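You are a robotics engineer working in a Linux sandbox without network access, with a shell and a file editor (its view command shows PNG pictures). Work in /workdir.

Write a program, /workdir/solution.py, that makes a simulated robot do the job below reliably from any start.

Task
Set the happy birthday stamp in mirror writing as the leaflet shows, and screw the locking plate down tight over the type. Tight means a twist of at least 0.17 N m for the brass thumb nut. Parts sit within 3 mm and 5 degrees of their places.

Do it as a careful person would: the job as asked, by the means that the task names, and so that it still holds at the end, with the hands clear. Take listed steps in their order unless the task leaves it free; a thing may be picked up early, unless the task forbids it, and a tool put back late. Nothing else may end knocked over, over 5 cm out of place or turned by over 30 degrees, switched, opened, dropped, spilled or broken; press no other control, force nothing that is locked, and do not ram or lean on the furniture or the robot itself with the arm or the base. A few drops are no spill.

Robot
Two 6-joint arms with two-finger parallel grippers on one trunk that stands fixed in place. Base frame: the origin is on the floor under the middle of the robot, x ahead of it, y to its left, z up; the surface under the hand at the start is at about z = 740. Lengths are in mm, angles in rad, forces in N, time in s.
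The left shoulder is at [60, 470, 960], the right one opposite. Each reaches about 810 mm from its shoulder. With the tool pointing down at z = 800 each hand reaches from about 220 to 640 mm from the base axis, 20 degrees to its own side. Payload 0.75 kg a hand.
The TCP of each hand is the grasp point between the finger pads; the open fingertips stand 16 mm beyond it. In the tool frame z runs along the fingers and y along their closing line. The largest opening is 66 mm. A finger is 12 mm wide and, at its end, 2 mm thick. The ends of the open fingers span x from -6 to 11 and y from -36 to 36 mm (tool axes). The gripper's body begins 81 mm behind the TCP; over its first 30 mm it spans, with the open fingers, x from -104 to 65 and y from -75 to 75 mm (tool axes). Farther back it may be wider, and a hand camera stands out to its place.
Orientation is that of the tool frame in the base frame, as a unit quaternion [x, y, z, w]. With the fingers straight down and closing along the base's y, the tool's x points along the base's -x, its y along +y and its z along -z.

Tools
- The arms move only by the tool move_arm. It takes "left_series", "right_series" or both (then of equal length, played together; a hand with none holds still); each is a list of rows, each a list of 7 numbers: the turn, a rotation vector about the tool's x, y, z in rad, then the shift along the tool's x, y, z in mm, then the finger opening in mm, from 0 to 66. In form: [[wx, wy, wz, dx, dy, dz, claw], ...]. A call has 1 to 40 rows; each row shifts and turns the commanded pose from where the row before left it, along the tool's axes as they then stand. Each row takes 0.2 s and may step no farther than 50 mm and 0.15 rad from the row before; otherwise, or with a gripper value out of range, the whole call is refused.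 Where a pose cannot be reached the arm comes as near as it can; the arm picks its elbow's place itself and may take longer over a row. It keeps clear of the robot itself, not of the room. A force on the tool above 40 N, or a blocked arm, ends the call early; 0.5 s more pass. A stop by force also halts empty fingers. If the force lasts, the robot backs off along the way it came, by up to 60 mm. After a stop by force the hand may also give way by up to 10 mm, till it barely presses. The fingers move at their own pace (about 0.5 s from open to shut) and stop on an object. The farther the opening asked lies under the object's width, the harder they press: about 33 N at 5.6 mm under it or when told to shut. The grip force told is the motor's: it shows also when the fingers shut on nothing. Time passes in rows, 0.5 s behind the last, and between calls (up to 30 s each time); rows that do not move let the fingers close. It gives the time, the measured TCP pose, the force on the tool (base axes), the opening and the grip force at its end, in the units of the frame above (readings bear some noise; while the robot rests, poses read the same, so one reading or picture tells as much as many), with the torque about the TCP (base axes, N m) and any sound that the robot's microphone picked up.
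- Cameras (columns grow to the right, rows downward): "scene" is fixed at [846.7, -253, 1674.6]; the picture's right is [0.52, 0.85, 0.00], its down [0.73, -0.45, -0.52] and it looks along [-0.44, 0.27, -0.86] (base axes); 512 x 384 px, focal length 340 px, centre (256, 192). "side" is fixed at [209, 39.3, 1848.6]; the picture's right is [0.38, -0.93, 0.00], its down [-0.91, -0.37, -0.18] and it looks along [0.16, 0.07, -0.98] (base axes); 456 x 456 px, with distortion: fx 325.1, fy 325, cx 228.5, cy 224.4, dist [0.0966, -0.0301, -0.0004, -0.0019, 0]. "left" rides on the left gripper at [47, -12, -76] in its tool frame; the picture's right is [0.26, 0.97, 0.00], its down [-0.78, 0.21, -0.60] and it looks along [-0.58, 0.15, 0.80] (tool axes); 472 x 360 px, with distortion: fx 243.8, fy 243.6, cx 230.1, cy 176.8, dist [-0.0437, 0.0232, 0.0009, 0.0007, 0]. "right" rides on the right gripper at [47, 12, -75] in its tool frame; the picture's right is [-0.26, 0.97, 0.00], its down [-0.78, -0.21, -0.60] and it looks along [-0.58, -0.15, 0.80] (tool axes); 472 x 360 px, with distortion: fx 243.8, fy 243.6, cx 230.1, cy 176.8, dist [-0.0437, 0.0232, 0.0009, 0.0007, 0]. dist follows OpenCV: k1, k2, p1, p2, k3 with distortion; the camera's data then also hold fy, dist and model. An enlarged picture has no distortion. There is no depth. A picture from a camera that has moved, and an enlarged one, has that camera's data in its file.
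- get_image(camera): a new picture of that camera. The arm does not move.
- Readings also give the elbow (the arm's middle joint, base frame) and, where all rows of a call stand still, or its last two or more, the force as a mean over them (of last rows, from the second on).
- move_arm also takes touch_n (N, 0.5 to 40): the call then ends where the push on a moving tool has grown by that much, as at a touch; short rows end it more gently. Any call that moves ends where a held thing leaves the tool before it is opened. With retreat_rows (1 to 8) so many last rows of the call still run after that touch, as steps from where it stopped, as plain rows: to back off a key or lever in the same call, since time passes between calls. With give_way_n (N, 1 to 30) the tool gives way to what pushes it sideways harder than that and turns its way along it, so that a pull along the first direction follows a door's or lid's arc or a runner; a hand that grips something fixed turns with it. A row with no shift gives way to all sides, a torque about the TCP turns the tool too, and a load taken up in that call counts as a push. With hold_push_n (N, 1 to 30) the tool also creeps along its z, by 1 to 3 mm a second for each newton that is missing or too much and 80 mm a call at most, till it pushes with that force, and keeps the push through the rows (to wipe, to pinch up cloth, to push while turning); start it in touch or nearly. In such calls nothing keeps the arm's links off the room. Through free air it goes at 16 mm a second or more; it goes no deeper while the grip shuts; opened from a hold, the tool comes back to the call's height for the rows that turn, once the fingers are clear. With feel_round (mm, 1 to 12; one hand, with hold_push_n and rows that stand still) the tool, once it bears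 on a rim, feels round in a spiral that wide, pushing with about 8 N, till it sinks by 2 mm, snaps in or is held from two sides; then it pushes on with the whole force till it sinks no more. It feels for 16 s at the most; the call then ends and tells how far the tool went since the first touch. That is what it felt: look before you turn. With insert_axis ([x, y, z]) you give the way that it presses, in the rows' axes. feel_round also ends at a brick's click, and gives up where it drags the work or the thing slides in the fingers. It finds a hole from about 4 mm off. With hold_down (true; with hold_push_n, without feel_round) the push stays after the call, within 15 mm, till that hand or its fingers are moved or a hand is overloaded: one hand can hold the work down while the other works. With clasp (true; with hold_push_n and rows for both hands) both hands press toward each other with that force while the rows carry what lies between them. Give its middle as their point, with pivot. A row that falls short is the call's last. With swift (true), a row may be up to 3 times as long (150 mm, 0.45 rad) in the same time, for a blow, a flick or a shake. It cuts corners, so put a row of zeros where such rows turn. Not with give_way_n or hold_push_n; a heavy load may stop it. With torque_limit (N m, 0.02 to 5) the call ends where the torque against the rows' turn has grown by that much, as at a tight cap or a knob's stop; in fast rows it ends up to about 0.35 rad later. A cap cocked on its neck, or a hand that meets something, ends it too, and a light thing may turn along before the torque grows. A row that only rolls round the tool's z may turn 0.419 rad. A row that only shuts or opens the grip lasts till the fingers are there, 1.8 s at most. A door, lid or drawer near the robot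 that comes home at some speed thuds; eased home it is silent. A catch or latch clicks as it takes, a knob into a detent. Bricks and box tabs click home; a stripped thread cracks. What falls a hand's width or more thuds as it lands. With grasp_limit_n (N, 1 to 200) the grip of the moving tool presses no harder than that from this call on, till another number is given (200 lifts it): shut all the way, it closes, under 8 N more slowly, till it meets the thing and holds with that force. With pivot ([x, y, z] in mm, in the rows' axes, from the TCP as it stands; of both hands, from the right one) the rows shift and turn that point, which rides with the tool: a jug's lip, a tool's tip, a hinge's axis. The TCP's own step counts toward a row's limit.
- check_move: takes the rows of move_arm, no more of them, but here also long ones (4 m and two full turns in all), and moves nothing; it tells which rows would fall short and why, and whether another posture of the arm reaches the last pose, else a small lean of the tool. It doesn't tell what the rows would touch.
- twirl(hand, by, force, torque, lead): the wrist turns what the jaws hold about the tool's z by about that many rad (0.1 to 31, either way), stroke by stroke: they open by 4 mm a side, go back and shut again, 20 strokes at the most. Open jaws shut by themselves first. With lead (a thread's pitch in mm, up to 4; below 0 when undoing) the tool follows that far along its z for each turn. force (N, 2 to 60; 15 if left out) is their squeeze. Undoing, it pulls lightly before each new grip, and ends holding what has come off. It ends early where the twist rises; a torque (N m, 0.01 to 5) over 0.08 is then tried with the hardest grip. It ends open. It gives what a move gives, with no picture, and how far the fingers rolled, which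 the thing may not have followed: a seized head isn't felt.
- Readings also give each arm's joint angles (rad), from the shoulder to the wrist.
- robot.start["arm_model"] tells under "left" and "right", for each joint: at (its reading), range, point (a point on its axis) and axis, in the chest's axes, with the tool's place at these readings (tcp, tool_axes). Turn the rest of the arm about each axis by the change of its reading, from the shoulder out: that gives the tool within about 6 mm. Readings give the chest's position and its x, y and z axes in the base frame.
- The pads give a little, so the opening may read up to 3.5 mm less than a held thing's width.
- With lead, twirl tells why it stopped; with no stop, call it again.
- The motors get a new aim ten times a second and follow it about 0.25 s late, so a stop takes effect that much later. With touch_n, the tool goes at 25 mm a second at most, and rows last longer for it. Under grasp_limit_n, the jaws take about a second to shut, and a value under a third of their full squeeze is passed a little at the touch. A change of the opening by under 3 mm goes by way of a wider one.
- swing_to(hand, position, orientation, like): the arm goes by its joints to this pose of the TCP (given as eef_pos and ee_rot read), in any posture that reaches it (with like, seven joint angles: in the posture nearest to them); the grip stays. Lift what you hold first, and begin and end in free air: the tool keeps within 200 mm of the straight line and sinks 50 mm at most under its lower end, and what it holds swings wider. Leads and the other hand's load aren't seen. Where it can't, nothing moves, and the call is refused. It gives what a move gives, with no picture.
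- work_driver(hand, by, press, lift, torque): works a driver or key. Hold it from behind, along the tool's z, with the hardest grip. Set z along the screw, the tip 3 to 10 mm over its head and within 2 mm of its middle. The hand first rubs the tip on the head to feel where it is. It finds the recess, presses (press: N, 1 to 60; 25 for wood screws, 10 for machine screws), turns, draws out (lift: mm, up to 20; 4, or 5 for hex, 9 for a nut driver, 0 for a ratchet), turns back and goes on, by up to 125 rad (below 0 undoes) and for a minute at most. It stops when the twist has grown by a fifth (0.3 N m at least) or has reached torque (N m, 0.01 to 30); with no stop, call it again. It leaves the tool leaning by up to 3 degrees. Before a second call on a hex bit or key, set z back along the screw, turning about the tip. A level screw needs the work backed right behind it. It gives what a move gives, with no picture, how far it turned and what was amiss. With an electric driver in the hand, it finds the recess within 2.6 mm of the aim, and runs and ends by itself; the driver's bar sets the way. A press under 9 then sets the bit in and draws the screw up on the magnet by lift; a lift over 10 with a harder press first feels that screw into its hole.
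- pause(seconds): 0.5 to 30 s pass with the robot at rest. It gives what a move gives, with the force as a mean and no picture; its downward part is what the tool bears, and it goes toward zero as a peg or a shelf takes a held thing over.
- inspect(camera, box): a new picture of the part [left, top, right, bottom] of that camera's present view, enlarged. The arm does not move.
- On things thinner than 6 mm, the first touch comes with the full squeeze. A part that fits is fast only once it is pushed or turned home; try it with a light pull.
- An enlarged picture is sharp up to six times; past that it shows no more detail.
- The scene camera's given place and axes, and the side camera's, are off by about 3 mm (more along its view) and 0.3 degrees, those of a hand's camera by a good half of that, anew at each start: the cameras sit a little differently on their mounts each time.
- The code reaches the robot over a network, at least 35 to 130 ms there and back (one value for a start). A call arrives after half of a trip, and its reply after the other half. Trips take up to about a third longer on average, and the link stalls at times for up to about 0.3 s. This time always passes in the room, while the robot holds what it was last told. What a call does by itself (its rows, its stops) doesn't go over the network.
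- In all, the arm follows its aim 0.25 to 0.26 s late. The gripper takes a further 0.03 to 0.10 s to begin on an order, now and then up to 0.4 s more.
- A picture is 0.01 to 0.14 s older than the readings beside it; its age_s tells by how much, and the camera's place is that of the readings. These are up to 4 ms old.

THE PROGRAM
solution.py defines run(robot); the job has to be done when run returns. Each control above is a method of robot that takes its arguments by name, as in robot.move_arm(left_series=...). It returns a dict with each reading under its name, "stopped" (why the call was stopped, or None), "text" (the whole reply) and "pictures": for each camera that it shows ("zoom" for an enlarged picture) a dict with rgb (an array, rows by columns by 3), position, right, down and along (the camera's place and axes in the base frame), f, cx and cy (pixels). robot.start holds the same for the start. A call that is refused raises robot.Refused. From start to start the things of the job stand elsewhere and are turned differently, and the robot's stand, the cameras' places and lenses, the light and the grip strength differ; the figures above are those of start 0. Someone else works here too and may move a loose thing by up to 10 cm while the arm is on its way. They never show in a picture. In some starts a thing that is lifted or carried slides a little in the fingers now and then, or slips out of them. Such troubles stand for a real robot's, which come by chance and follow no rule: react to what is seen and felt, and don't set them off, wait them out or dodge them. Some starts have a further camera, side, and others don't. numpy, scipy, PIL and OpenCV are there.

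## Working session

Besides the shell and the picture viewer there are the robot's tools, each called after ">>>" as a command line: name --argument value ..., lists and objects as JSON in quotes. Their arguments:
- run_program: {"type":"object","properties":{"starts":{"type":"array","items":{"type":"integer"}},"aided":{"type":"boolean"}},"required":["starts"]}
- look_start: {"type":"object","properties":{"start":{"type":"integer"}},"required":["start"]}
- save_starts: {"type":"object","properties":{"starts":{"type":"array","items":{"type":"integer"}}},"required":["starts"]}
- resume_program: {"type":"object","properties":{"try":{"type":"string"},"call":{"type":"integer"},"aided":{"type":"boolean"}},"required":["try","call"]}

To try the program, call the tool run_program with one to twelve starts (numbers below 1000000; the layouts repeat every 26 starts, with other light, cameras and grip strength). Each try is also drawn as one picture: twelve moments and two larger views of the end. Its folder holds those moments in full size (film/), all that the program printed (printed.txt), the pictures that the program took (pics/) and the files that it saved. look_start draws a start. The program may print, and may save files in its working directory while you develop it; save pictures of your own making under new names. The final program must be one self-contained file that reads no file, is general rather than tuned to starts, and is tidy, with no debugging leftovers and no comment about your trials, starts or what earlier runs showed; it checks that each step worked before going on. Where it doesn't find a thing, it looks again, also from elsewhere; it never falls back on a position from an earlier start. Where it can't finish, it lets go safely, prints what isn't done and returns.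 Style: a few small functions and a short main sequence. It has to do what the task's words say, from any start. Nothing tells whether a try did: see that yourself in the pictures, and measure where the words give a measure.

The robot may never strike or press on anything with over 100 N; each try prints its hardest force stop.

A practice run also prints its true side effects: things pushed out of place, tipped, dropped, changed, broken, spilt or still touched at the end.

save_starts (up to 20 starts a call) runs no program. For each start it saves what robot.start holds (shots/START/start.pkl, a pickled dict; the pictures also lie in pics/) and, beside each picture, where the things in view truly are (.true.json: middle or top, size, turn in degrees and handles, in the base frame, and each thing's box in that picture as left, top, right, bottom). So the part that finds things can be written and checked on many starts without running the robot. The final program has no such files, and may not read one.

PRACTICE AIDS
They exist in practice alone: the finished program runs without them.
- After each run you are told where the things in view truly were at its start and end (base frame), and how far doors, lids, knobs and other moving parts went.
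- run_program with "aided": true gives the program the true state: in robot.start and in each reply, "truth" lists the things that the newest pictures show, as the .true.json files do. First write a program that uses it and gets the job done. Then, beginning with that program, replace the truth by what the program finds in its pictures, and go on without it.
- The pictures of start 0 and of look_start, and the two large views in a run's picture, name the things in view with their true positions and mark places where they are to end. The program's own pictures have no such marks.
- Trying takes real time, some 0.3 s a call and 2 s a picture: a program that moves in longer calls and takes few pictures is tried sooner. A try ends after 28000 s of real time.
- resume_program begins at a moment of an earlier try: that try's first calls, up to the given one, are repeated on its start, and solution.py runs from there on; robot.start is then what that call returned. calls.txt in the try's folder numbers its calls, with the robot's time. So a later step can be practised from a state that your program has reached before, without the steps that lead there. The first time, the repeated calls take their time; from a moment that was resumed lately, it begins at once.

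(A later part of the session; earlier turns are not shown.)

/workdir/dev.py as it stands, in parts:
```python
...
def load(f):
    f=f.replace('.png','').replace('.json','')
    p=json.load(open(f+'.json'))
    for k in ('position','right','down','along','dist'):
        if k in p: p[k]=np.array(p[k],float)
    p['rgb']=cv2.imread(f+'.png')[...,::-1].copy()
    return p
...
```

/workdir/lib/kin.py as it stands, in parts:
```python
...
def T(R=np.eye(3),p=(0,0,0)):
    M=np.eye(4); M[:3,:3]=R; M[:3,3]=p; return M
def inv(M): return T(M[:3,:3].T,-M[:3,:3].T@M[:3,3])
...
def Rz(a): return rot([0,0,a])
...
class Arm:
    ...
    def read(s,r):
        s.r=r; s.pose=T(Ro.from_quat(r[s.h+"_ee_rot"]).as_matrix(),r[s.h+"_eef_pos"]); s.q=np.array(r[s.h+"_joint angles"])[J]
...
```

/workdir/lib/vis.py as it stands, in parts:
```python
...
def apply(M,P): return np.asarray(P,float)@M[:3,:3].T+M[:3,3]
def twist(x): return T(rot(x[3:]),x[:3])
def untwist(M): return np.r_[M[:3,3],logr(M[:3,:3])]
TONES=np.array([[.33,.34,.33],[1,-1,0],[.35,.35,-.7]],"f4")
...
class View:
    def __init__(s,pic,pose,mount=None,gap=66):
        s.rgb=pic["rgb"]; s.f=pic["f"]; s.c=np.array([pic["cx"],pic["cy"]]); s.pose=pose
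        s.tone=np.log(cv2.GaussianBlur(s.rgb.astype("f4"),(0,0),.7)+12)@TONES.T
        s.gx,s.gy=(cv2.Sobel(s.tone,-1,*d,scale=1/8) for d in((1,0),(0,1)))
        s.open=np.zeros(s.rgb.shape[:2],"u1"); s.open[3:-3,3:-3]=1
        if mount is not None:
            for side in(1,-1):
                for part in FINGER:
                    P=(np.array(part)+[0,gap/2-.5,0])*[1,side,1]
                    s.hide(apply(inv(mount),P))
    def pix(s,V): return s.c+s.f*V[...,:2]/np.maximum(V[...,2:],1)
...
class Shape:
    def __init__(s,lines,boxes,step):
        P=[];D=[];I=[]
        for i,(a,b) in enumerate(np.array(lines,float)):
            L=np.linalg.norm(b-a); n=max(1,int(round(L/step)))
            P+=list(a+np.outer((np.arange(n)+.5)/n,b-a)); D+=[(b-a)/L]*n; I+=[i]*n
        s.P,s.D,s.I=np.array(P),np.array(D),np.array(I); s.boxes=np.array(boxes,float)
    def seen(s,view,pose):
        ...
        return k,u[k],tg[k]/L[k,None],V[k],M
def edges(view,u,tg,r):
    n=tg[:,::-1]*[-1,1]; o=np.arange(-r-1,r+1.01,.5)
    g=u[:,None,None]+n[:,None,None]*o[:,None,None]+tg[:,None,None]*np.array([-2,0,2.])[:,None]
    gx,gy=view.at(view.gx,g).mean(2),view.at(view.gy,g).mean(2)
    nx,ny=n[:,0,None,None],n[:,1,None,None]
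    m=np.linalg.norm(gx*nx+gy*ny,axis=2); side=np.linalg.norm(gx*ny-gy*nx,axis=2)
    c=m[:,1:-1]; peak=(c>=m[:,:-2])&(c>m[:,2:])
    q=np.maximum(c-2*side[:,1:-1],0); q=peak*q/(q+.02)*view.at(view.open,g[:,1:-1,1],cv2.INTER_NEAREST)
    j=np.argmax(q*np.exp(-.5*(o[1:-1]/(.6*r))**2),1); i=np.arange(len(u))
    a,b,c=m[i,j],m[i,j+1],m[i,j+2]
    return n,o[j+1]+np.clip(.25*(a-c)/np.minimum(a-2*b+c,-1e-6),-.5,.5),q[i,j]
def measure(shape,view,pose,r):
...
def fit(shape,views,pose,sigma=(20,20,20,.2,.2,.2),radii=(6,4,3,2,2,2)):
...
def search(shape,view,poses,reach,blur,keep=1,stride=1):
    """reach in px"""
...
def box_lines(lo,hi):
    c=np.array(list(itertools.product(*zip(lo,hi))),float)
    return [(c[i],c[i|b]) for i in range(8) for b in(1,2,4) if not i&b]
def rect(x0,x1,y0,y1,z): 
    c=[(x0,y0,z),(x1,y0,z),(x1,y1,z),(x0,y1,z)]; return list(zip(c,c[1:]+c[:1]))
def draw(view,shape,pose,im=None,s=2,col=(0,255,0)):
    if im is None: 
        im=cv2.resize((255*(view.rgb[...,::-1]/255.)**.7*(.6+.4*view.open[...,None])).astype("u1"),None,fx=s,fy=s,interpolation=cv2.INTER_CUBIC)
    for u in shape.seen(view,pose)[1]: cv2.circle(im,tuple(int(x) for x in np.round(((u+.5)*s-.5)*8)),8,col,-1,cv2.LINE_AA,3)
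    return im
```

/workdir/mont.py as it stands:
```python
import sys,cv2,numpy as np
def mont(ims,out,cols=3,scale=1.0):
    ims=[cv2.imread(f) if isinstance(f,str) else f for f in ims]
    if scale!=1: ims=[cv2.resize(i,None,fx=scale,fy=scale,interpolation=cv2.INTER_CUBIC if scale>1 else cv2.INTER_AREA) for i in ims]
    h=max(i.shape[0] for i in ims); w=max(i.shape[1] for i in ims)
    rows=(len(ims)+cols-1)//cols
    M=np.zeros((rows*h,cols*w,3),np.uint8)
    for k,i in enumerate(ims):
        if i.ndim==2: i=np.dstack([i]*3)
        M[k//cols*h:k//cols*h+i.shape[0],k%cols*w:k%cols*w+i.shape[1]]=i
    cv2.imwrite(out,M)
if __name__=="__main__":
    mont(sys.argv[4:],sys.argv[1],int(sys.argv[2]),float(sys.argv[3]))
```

```bash
cd /workdir; d=$(ls -d runs/* | tail -1); echo $d; python3 mont.py v/a.png 8 .5 $(ls $d/pics/*zoom.png)
```

```text
runs/009_start52
```

View /workdir/v/a.png

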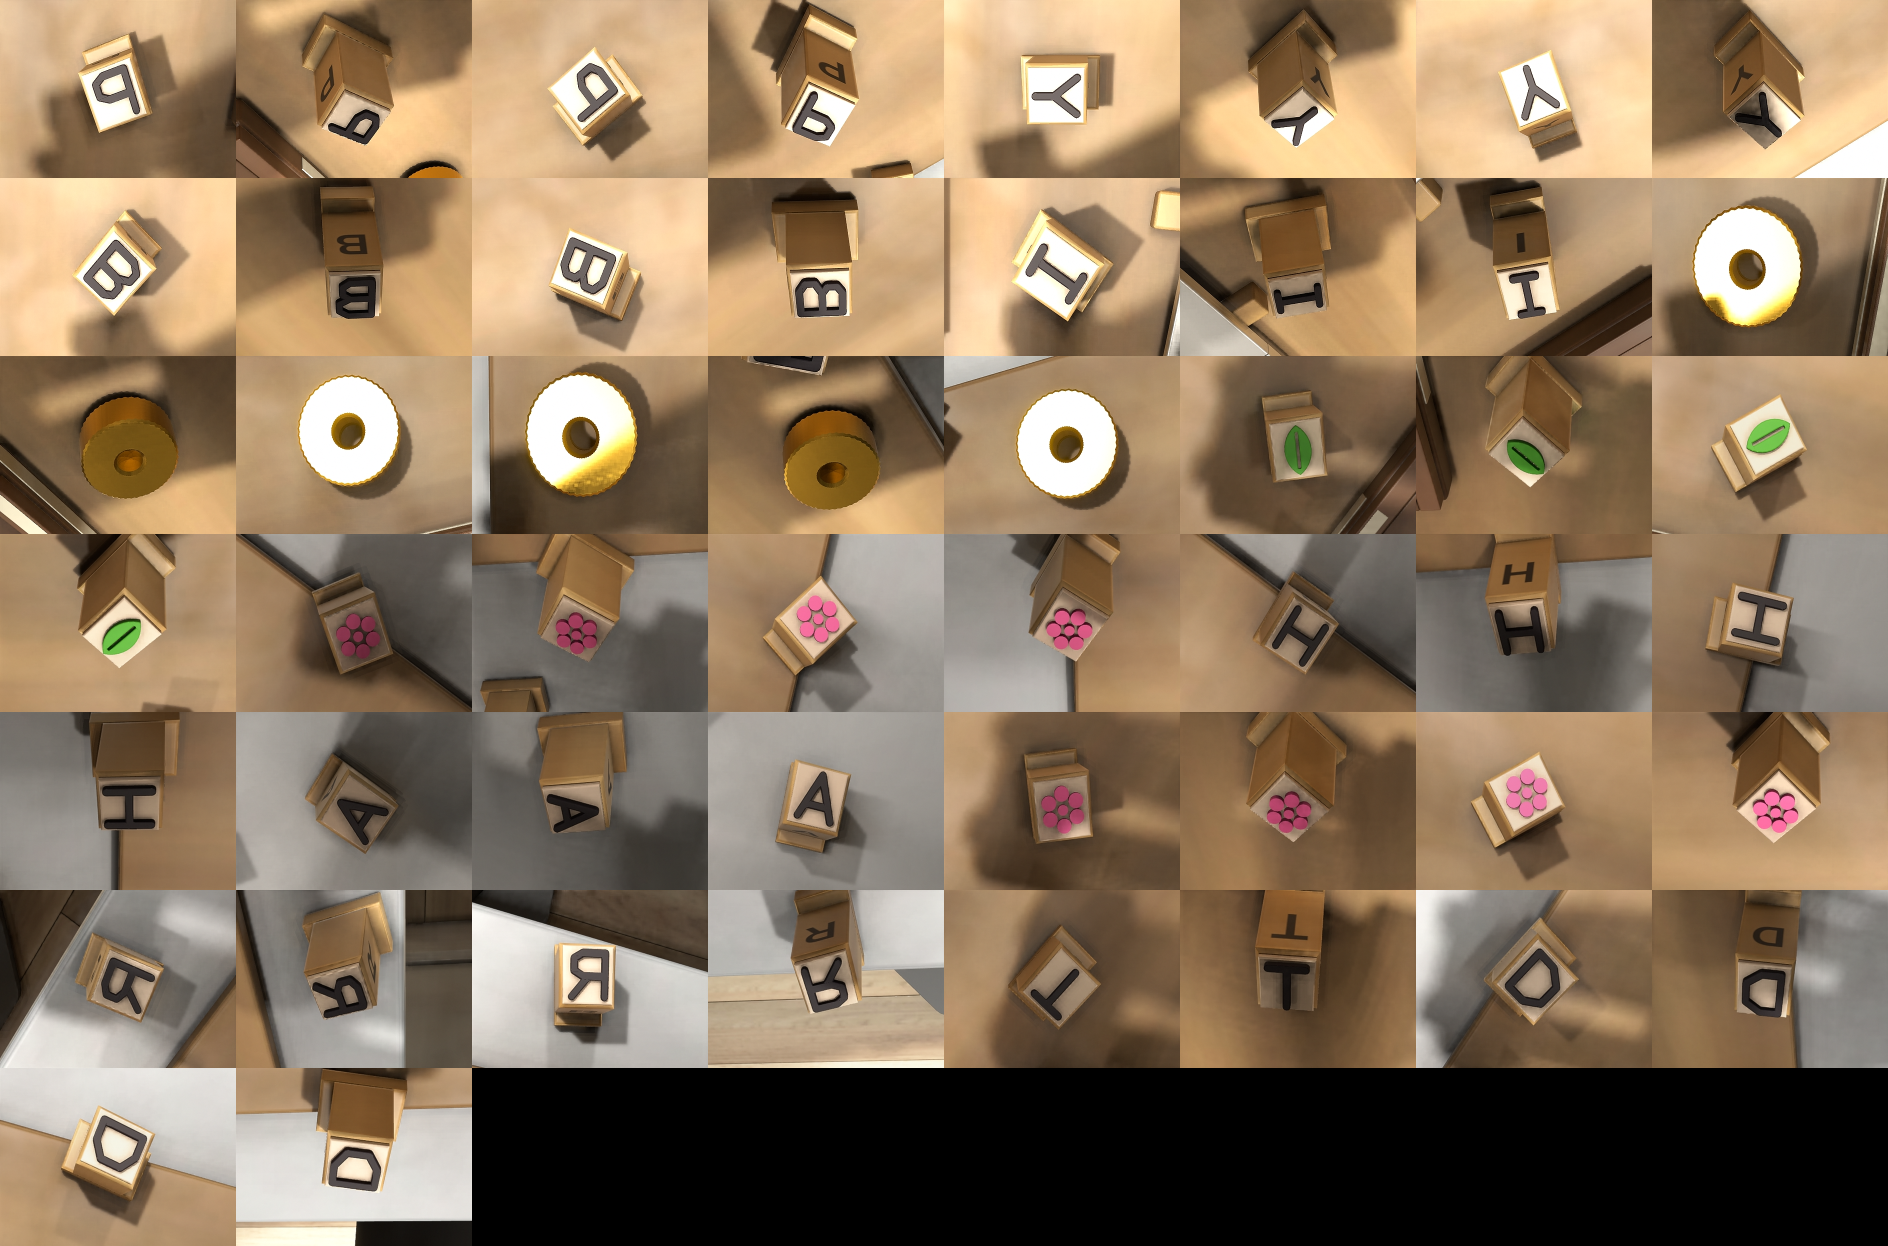

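```bash
cd /workdir; python3 - <<'E'
import re
s=open('lib/vis.py').read()
s=s.replace('''        s.tone=np.log(cv2.GaussianBlur(s.rgb.astype("f4"),(0,0),.7)+12)@TONES.T
        s.gx,s.gy=(cv2.Sobel(s.tone,-1,*d,scale=1/8) for d in((1,0),(0,1)))
''','''        s.tone=s.rgb.astype("f4")@TONES.T
        level=cv2.GaussianBlur(s.tone[...,0],(0,0),3)[...,None]+12
        s.gx,s.gy=(cv2.Scharr(s.tone,-1,*d,scale=1/32)/level for d in((1,0),(0,1)))
''')
s=s.replace('''    def __init__(s,lines,boxes,step):
        P=[];D=[];I=[]
        for i,(a,b) in enumerate(np.array(lines,float)):''','''    def __init__(s,lines,boxes,step,signed=()):
        P=[];D=[];I=[]; plain=len(lines)
        for i,(a,b) in enumerate(np.array(list(lines)+list(signed),float)):''')
s=s.replace("s.boxes=np.array(boxes,float)","s.boxes=np.array(boxes,float); s.signed=s.I>=plain")
s=s.replace("def edges(view,u,tg,r):","def edges(view,u,tg,r,signed):")
s=s.replace("m=np.linalg.norm(gx*nx+gy*ny,axis=2); side","across=gx*nx+gy*ny; m=np.linalg.norm(across,axis=2)*~(signed[:,None]&(across[...,0]>0)); side")
s=s.replace("edges(view,u,tg,r)\n","edges(view,u,tg,r,shape.signed[k])\n")
open('lib/vis.py','w').write(s)
E
cat > an8.py <<'E'
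from dev import *
from vis import *
def block(p):
    fx,fy,fz,bx,by,bz,px,py,pz=p
    B=[[(-fx,-fy,0),(fx,fy,fz)],[(-bx,-by,fz),(bx,by,bz)],[(-px,-py,bz),(px,py,pz)]]
    return box_lines(*B[0])+box_lines(*B[1])+rect(-px,px,-py,py,pz),B
p=np.array([7,11,4,7,7.5,31.5,6.3,6.8,32.5])
D=[d for d in pickle.load(open('runs/009_start52/data.pkl','rb')) if d[1][0]!='nut']
V=[View(d[4],d[3],inv(d[2])@d[3]) for d in D]
S=Shape(*block(p),1.5)
poses=[]
for d,v in zip(D,V):
    G=T(Rz(np.radians(d[1][4])),d[1][1:4])
    c=search(S,v,[G@T(Rz(a)) for a in(-.03,0,.03)],50,4,keep=2,stride=2)
    poses.append(max((fit(S,[v],q,(5,5,2,.02,.02,.03),(10,8,6,4,3)) for _,q in c),key=lambda f:f[1])[0])
for it in range(4):
    S=Shape(*block(p),1.5); N=np.diag([1e4,1e4,1,1,1,1,1,1,1.]); b=np.zeros(9)
    dP=[]
    for i in range(9):
        q=p.copy(); q[i]+=1e-3; dP.append((Shape(*block(q),1.5).P-S.P)/1e-3)
    dP=np.array(dP); sc=[]
    for n,v in enumerate(V):
        f=fit(S,[v],poses[n],(5,5,3,.03,.03,.03),(5,4,4)); poses[n]=f[0]; sc.append(f[1])
        Jm,d,q,k=measure(S,v,poses[n],5); w=q/(1+(d/1.5)**2)
        A=np.c_[Jm,np.einsum('mk,pmk->mp',Jm[:,:3],dP[:,k])]; Hh=(A.T*w)@A; g=(A.T*w)@d
        Hi=np.linalg.inv(Hh[:6,:6]+np.diag([0,0,.1,1e3,1e3,0])); N+=Hh[6:,6:]-Hh[6:,:6]@Hi@Hh[:6,6:]; b+=g[6:]-Hh[6:,:6]@Hi@g[:6]
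    p+=np.linalg.solve(N,b); print(p,np.mean(sc))
S=Shape(*block(p),1.)
e=np.array([untwist(inv(T(Rz(np.radians(d[1][4])),d[1][1:4]))@q) for d,q in zip(D,poses)]); print(e.mean(0),e[:,:3].std(0),np.degrees(e[:,3:].std(0)))
mont([draw(V[i],S,poses[i])[:,150:800] for i in(0,1,3,13,14,20)],'v/a.png',3)
pickle.dump(poses,open('bposes.pkl','wb'))
E
python3 an8.py
```

```text
[ 7.   11.01  4.02  6.98  7.46 31.51  6.26  6.76 32.58] 0.5872660152438359
[ 6.99 11.01  4.04  6.97  7.44 31.5   6.24  6.74 32.64] 0.590289031022241
[ 6.99 11.01  4.03  6.96  7.43 31.47  6.22  6.72 32.67] 0.5928856603465772
[ 6.98 11.02  4.04  6.96  7.42 31.5   6.2   6.7  32.75] 0.5964686170229899
[-0.39 -0.57 -1.33  0.   -0.   -0.01] [1.92 2.37 1.42] [1.19 0.93 0.54]
```

View /workdir/v/a.png

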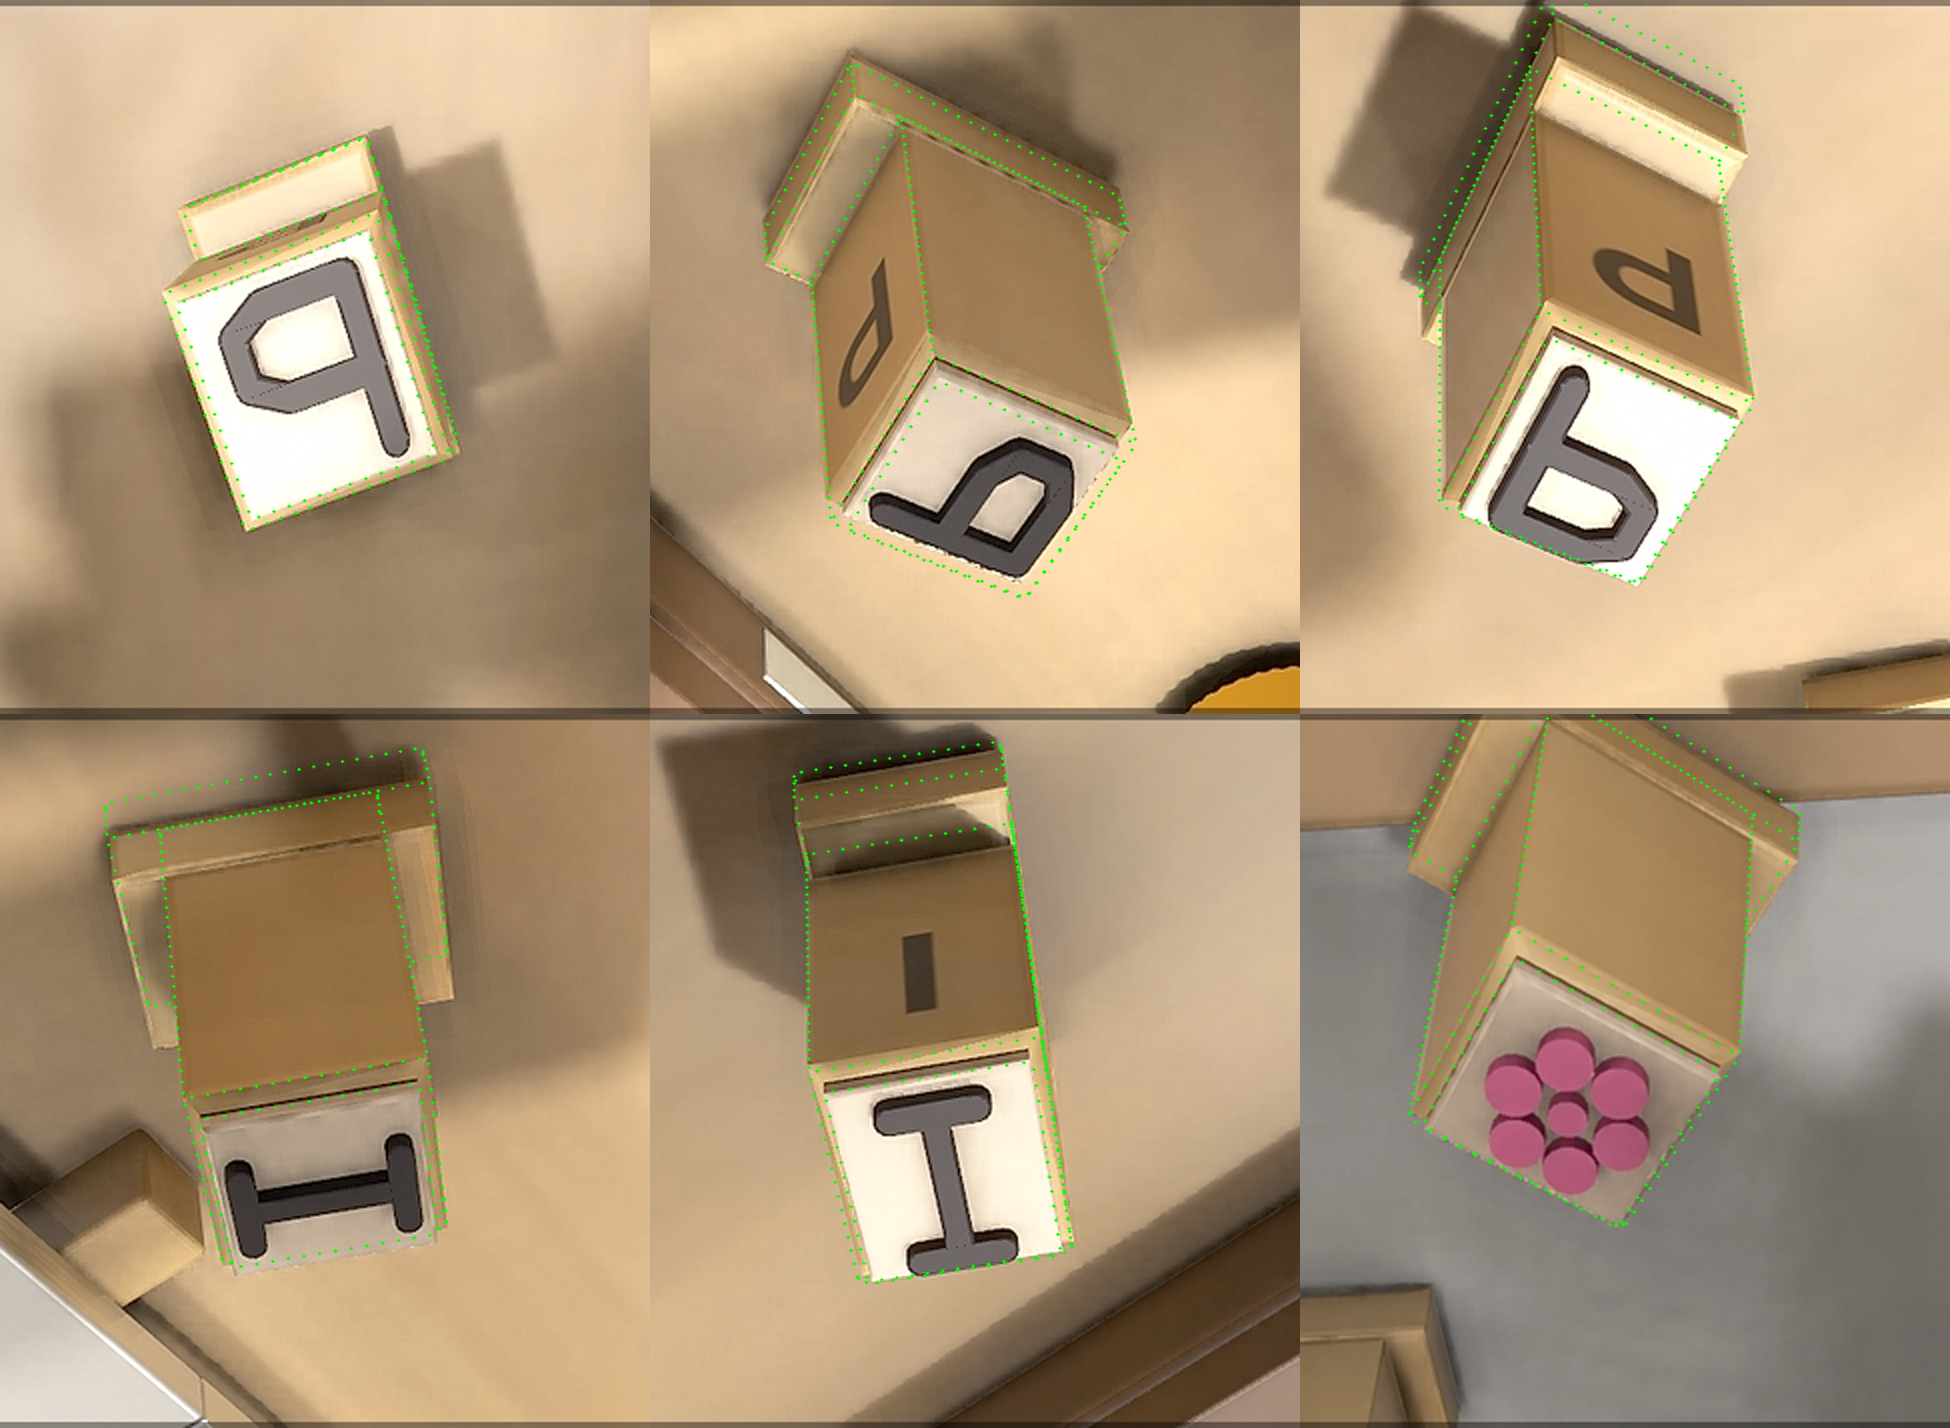

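```bash
cd /workdir; cat > an9.py <<'E'
from dev import *
from vis import *
from scipy.optimize import least_squares
D=[d for d in pickle.load(open('runs/009_start52/data.pkl','rb')) if d[1][0]!='nut']
V=[View(d[4],d[3],inv(d[2])@d[3]) for d in D]; poses=pickle.load(open('bposes.pkl','rb'))
def corners(p):
    fx,fy,fz,bx,by,bz,px,py,pz=p
    return np.array([(a*x,b*y,z) for x,y,z in((fx,fy,0),(fx,fy,fz),(bx,by,fz),(bx,by,bz),(px,py,pz)) for a in(-1,1) for b in(-1,1)])
p0=np.array([7,11,4,7,7.5,30,6.3,6.8,32.])
obs={1:(650,0,[(0,853,52),(1,856,97),(0,764,217),(1,768,265),(0,1123,190),(1,1129,233),(2,903,122),(3,932,350),(2,812,283),(3,829,495),(2,1088,212),(3,1130,420),(4,938,378),(4,848,518),(4,1117,456)]),
13:(0,714,[(0,111,835),(0,432,783),(1,114,880),(1,434,826),(1,155,1049),(1,453,998),(2,166,878),(2,389,838),(3,187,1090),(3,427,1047),(4,206,1130),(4,418,1095),(4,238,1274),(4,437,1242)]),
14:(650,714,[(0,795,788),(0,1003,752),(1,798,828),(1,1006,788),(2,808,880),(2,1017,843),(3,808,1064),(3,1040,1025),(4,826,1097),(4,1030,1063),(4,871,1284),(4,1065,1253)])}
L=[]
for i,(ox,oy,o) in obs.items():
    u=V[i].pix(apply(inv(V[i].pose)@poses[i],corners(p0)))
    for lev,x,y in o:
        w=(np.array([x-ox+150,y-oy])+.5)/2-.5; k=lev*4+np.argmin(np.linalg.norm(u[lev*4:lev*4+4]-w,axis=1)); L.append((i,k,w))
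def res(x):
    c=corners(x[:9]); r=[(x[0]-7)*50,(x[1]-11)*50]
    for n,i in enumerate(obs):
        G=T(Rz(np.radians(D[i][1][4])),D[i][1][1:4])@twist(x[9+6*n:15+6*n]); u=V[i].pix(apply(inv(V[i].pose)@G,c))
        for j,k,w in L:
            if j==i: r+=list(u[k]-w)
        r+=list(x[12+6*n:15+6*n]/.01)
    return np.array(r)
r=least_squares(res,np.r_[p0,np.zeros(18)],loss='soft_l1',x_scale='jac'); print(r.x[:9],np.std(r.fun),r.x[9:].reshape(3,6)*[1,1,1,57,57,57])
E
python3 an9.py
```

```text
[ 7.   11.    5.4   6.97  7.41 28.26  6.08  6.58 31.02] 1.1627281924848871 [[ 1.54  0.35  0.67 -0.47  1.23 -0.19]
 [-1.58  1.   -0.56 -0.04 -0.15 -0.95]
 [-1.96 -0.    1.34 -0.43 -0.15 -0.53]]
```

```bash
cd /workdir; ls; cat lib/kin.py
```

```text
an1.py
an2.py
an3.py
an4.py
an5.py
an6.py
an7.py
an8.py
an9.py
bposes.pkl
cal.pkl
dev.py
lib
main.py
mont.py
pics
runs
shots
solution.py
start0
v
import numpy as np, time, pickle
from scipy.spatial.transform import Rotation as Ro
np.set_printoptions(precision=2,suppress=True,linewidth=200)
DOWN=np.diag([-1.,1,-1])
def rot(v): return Ro.from_rotvec(v).as_matrix()
def logr(R): return Ro.from_matrix(R).as_rotvec()
def T(R=np.eye(3),p=(0,0,0)):
    M=np.eye(4); M[:3,:3]=R; M[:3,3]=p; return M
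def inv(M): return T(M[:3,:3].T,-M[:3,:3].T@M[:3,3])
def Rx(a): return rot([a,0,0])
def Ry(a): return rot([0,a,0])
def Rz(a): return rot([0,0,a])
J=[0,1,3,4,5,6]
class Arm:
    def __init__(s,robot,h,start=None):
        st=start or robot.start
        s.robot=robot; s.h=h
        m=st["arm_model"][h]
        s.at=np.array(m["at"])[J]; s.pt=np.array(m["point"])[J]+[0,0,960]; s.ax=np.array(m["axis"])[J]; s.ax/=np.linalg.norm(s.ax,axis=1)[:,None]
        s.T0=T(Ro.from_matrix(np.array(m["tool_axes"]).T).as_matrix(),np.array(m["tcp"])+[0,0,960])
        s.read(st); s.cmd=s.pose.copy(); s.grip=66; s.log=[]
    def read(s,r):
        s.r=r; s.pose=T(Ro.from_quat(r[s.h+"_ee_rot"]).as_matrix(),r[s.h+"_eef_pos"]); s.q=np.array(r[s.h+"_joint angles"])[J]
    def fk(s,q,jac=False):
        M=np.eye(4); A=[];P=[]
        for a,p,d in zip(s.ax,s.pt,q-s.at):
            A.append(M[:3,:3]@a); P.append(M[:3,:3]@p+M[:3,3])
            R=rot(a*d); M=M@T(R,p-R@p)
        M=M@s.T0
        if jac: return M,np.vstack([np.cross(A,M[:3,3]-np.array(P)).T,np.array(A).T])
        return M
    def ik(s,G,q):
        q=q.copy()
        for i in range(30):
            M,Jm=s.fk(q,True)
            e=np.r_[G[:3,3]-M[:3,3],logr(G[:3,:3]@M[:3,:3].T)]
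            d=np.linalg.solve(Jm,e); q+=d*min(1,.3/(abs(d).max()+1e-12))
            if abs(d).max()<1e-7: break
        return q
    def rows(s,poses,grip=None,step=40,turn=.14):
        if grip is not None: s.grip=grip
        rows=[]
        for G in poses:
            C=s.cmd; w=logr(C[:3,:3].T@G[:3,:3]); d=G[:3,3]-C[:3,3]
            n=max(1,int(np.ceil(max(np.linalg.norm(w)/turn,np.linalg.norm(d)/step))))
            for k in range(n):
                rows.append([*(w/n),*((C[:3,:3]@rot(w*k/n)).T@d/n),s.grip])
            s.cmd=G.copy()
        return [[float(x) for x in r] for r in rows]
    def go(s,poses,grip=None,step=40,turn=.14,**k):
        rows=s.rows(poses,grip,step,turn)
        for i in range(0,len(rows),40):
            r=s.robot.move_arm(**{s.h+"_series":rows[i:i+40]},**k)
        s.read(r); s.log.append((s.cmd.copy(),{a:b for a,b in r.items() if a.startswith(s.h) or a in("t","stopped")}))
        if r["stopped"]: print("STOP",r["stopped"])
        return r
    def swing(s,G):
        r=s.robot.swing_to(hand=s.h,position=G[:3,3].tolist(),orientation=Ro.from_matrix(G[:3,:3]).as_quat().tolist())
        s.read(r); s.cmd=G.copy(); s.log.append((s.cmd.copy(),{a:b for a,b in r.items() if a.startswith(s.h) or a in("t","stopped")}))
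        return r
def tool(p,yaw=0,tilt=0): return T(Rz(np.radians(yaw))@DOWN@Ry(np.radians(tilt)),p)
def campose(p): return T(np.array([p["right"],p["down"],p["along"]]).T,p["position"])
def zoom_at(robot,cam,p,P,z):
    C=campose(p); v=(np.array(P)-C[:3,3])@C[:3,:3]
    H,W=p["rgb"].shape[:2]
    u=np.array([p["cx"],p["cy"]])+p["f"]*v[:2]/v[2]; half=np.array([W,H])/z/2
    u=np.clip(u,half,np.array([W,H])-half)
    return robot.inspect(camera=cam,box=[int(round(x)) for x in np.r_[u-half,u+half]])["pictures"]["zoom"]
```

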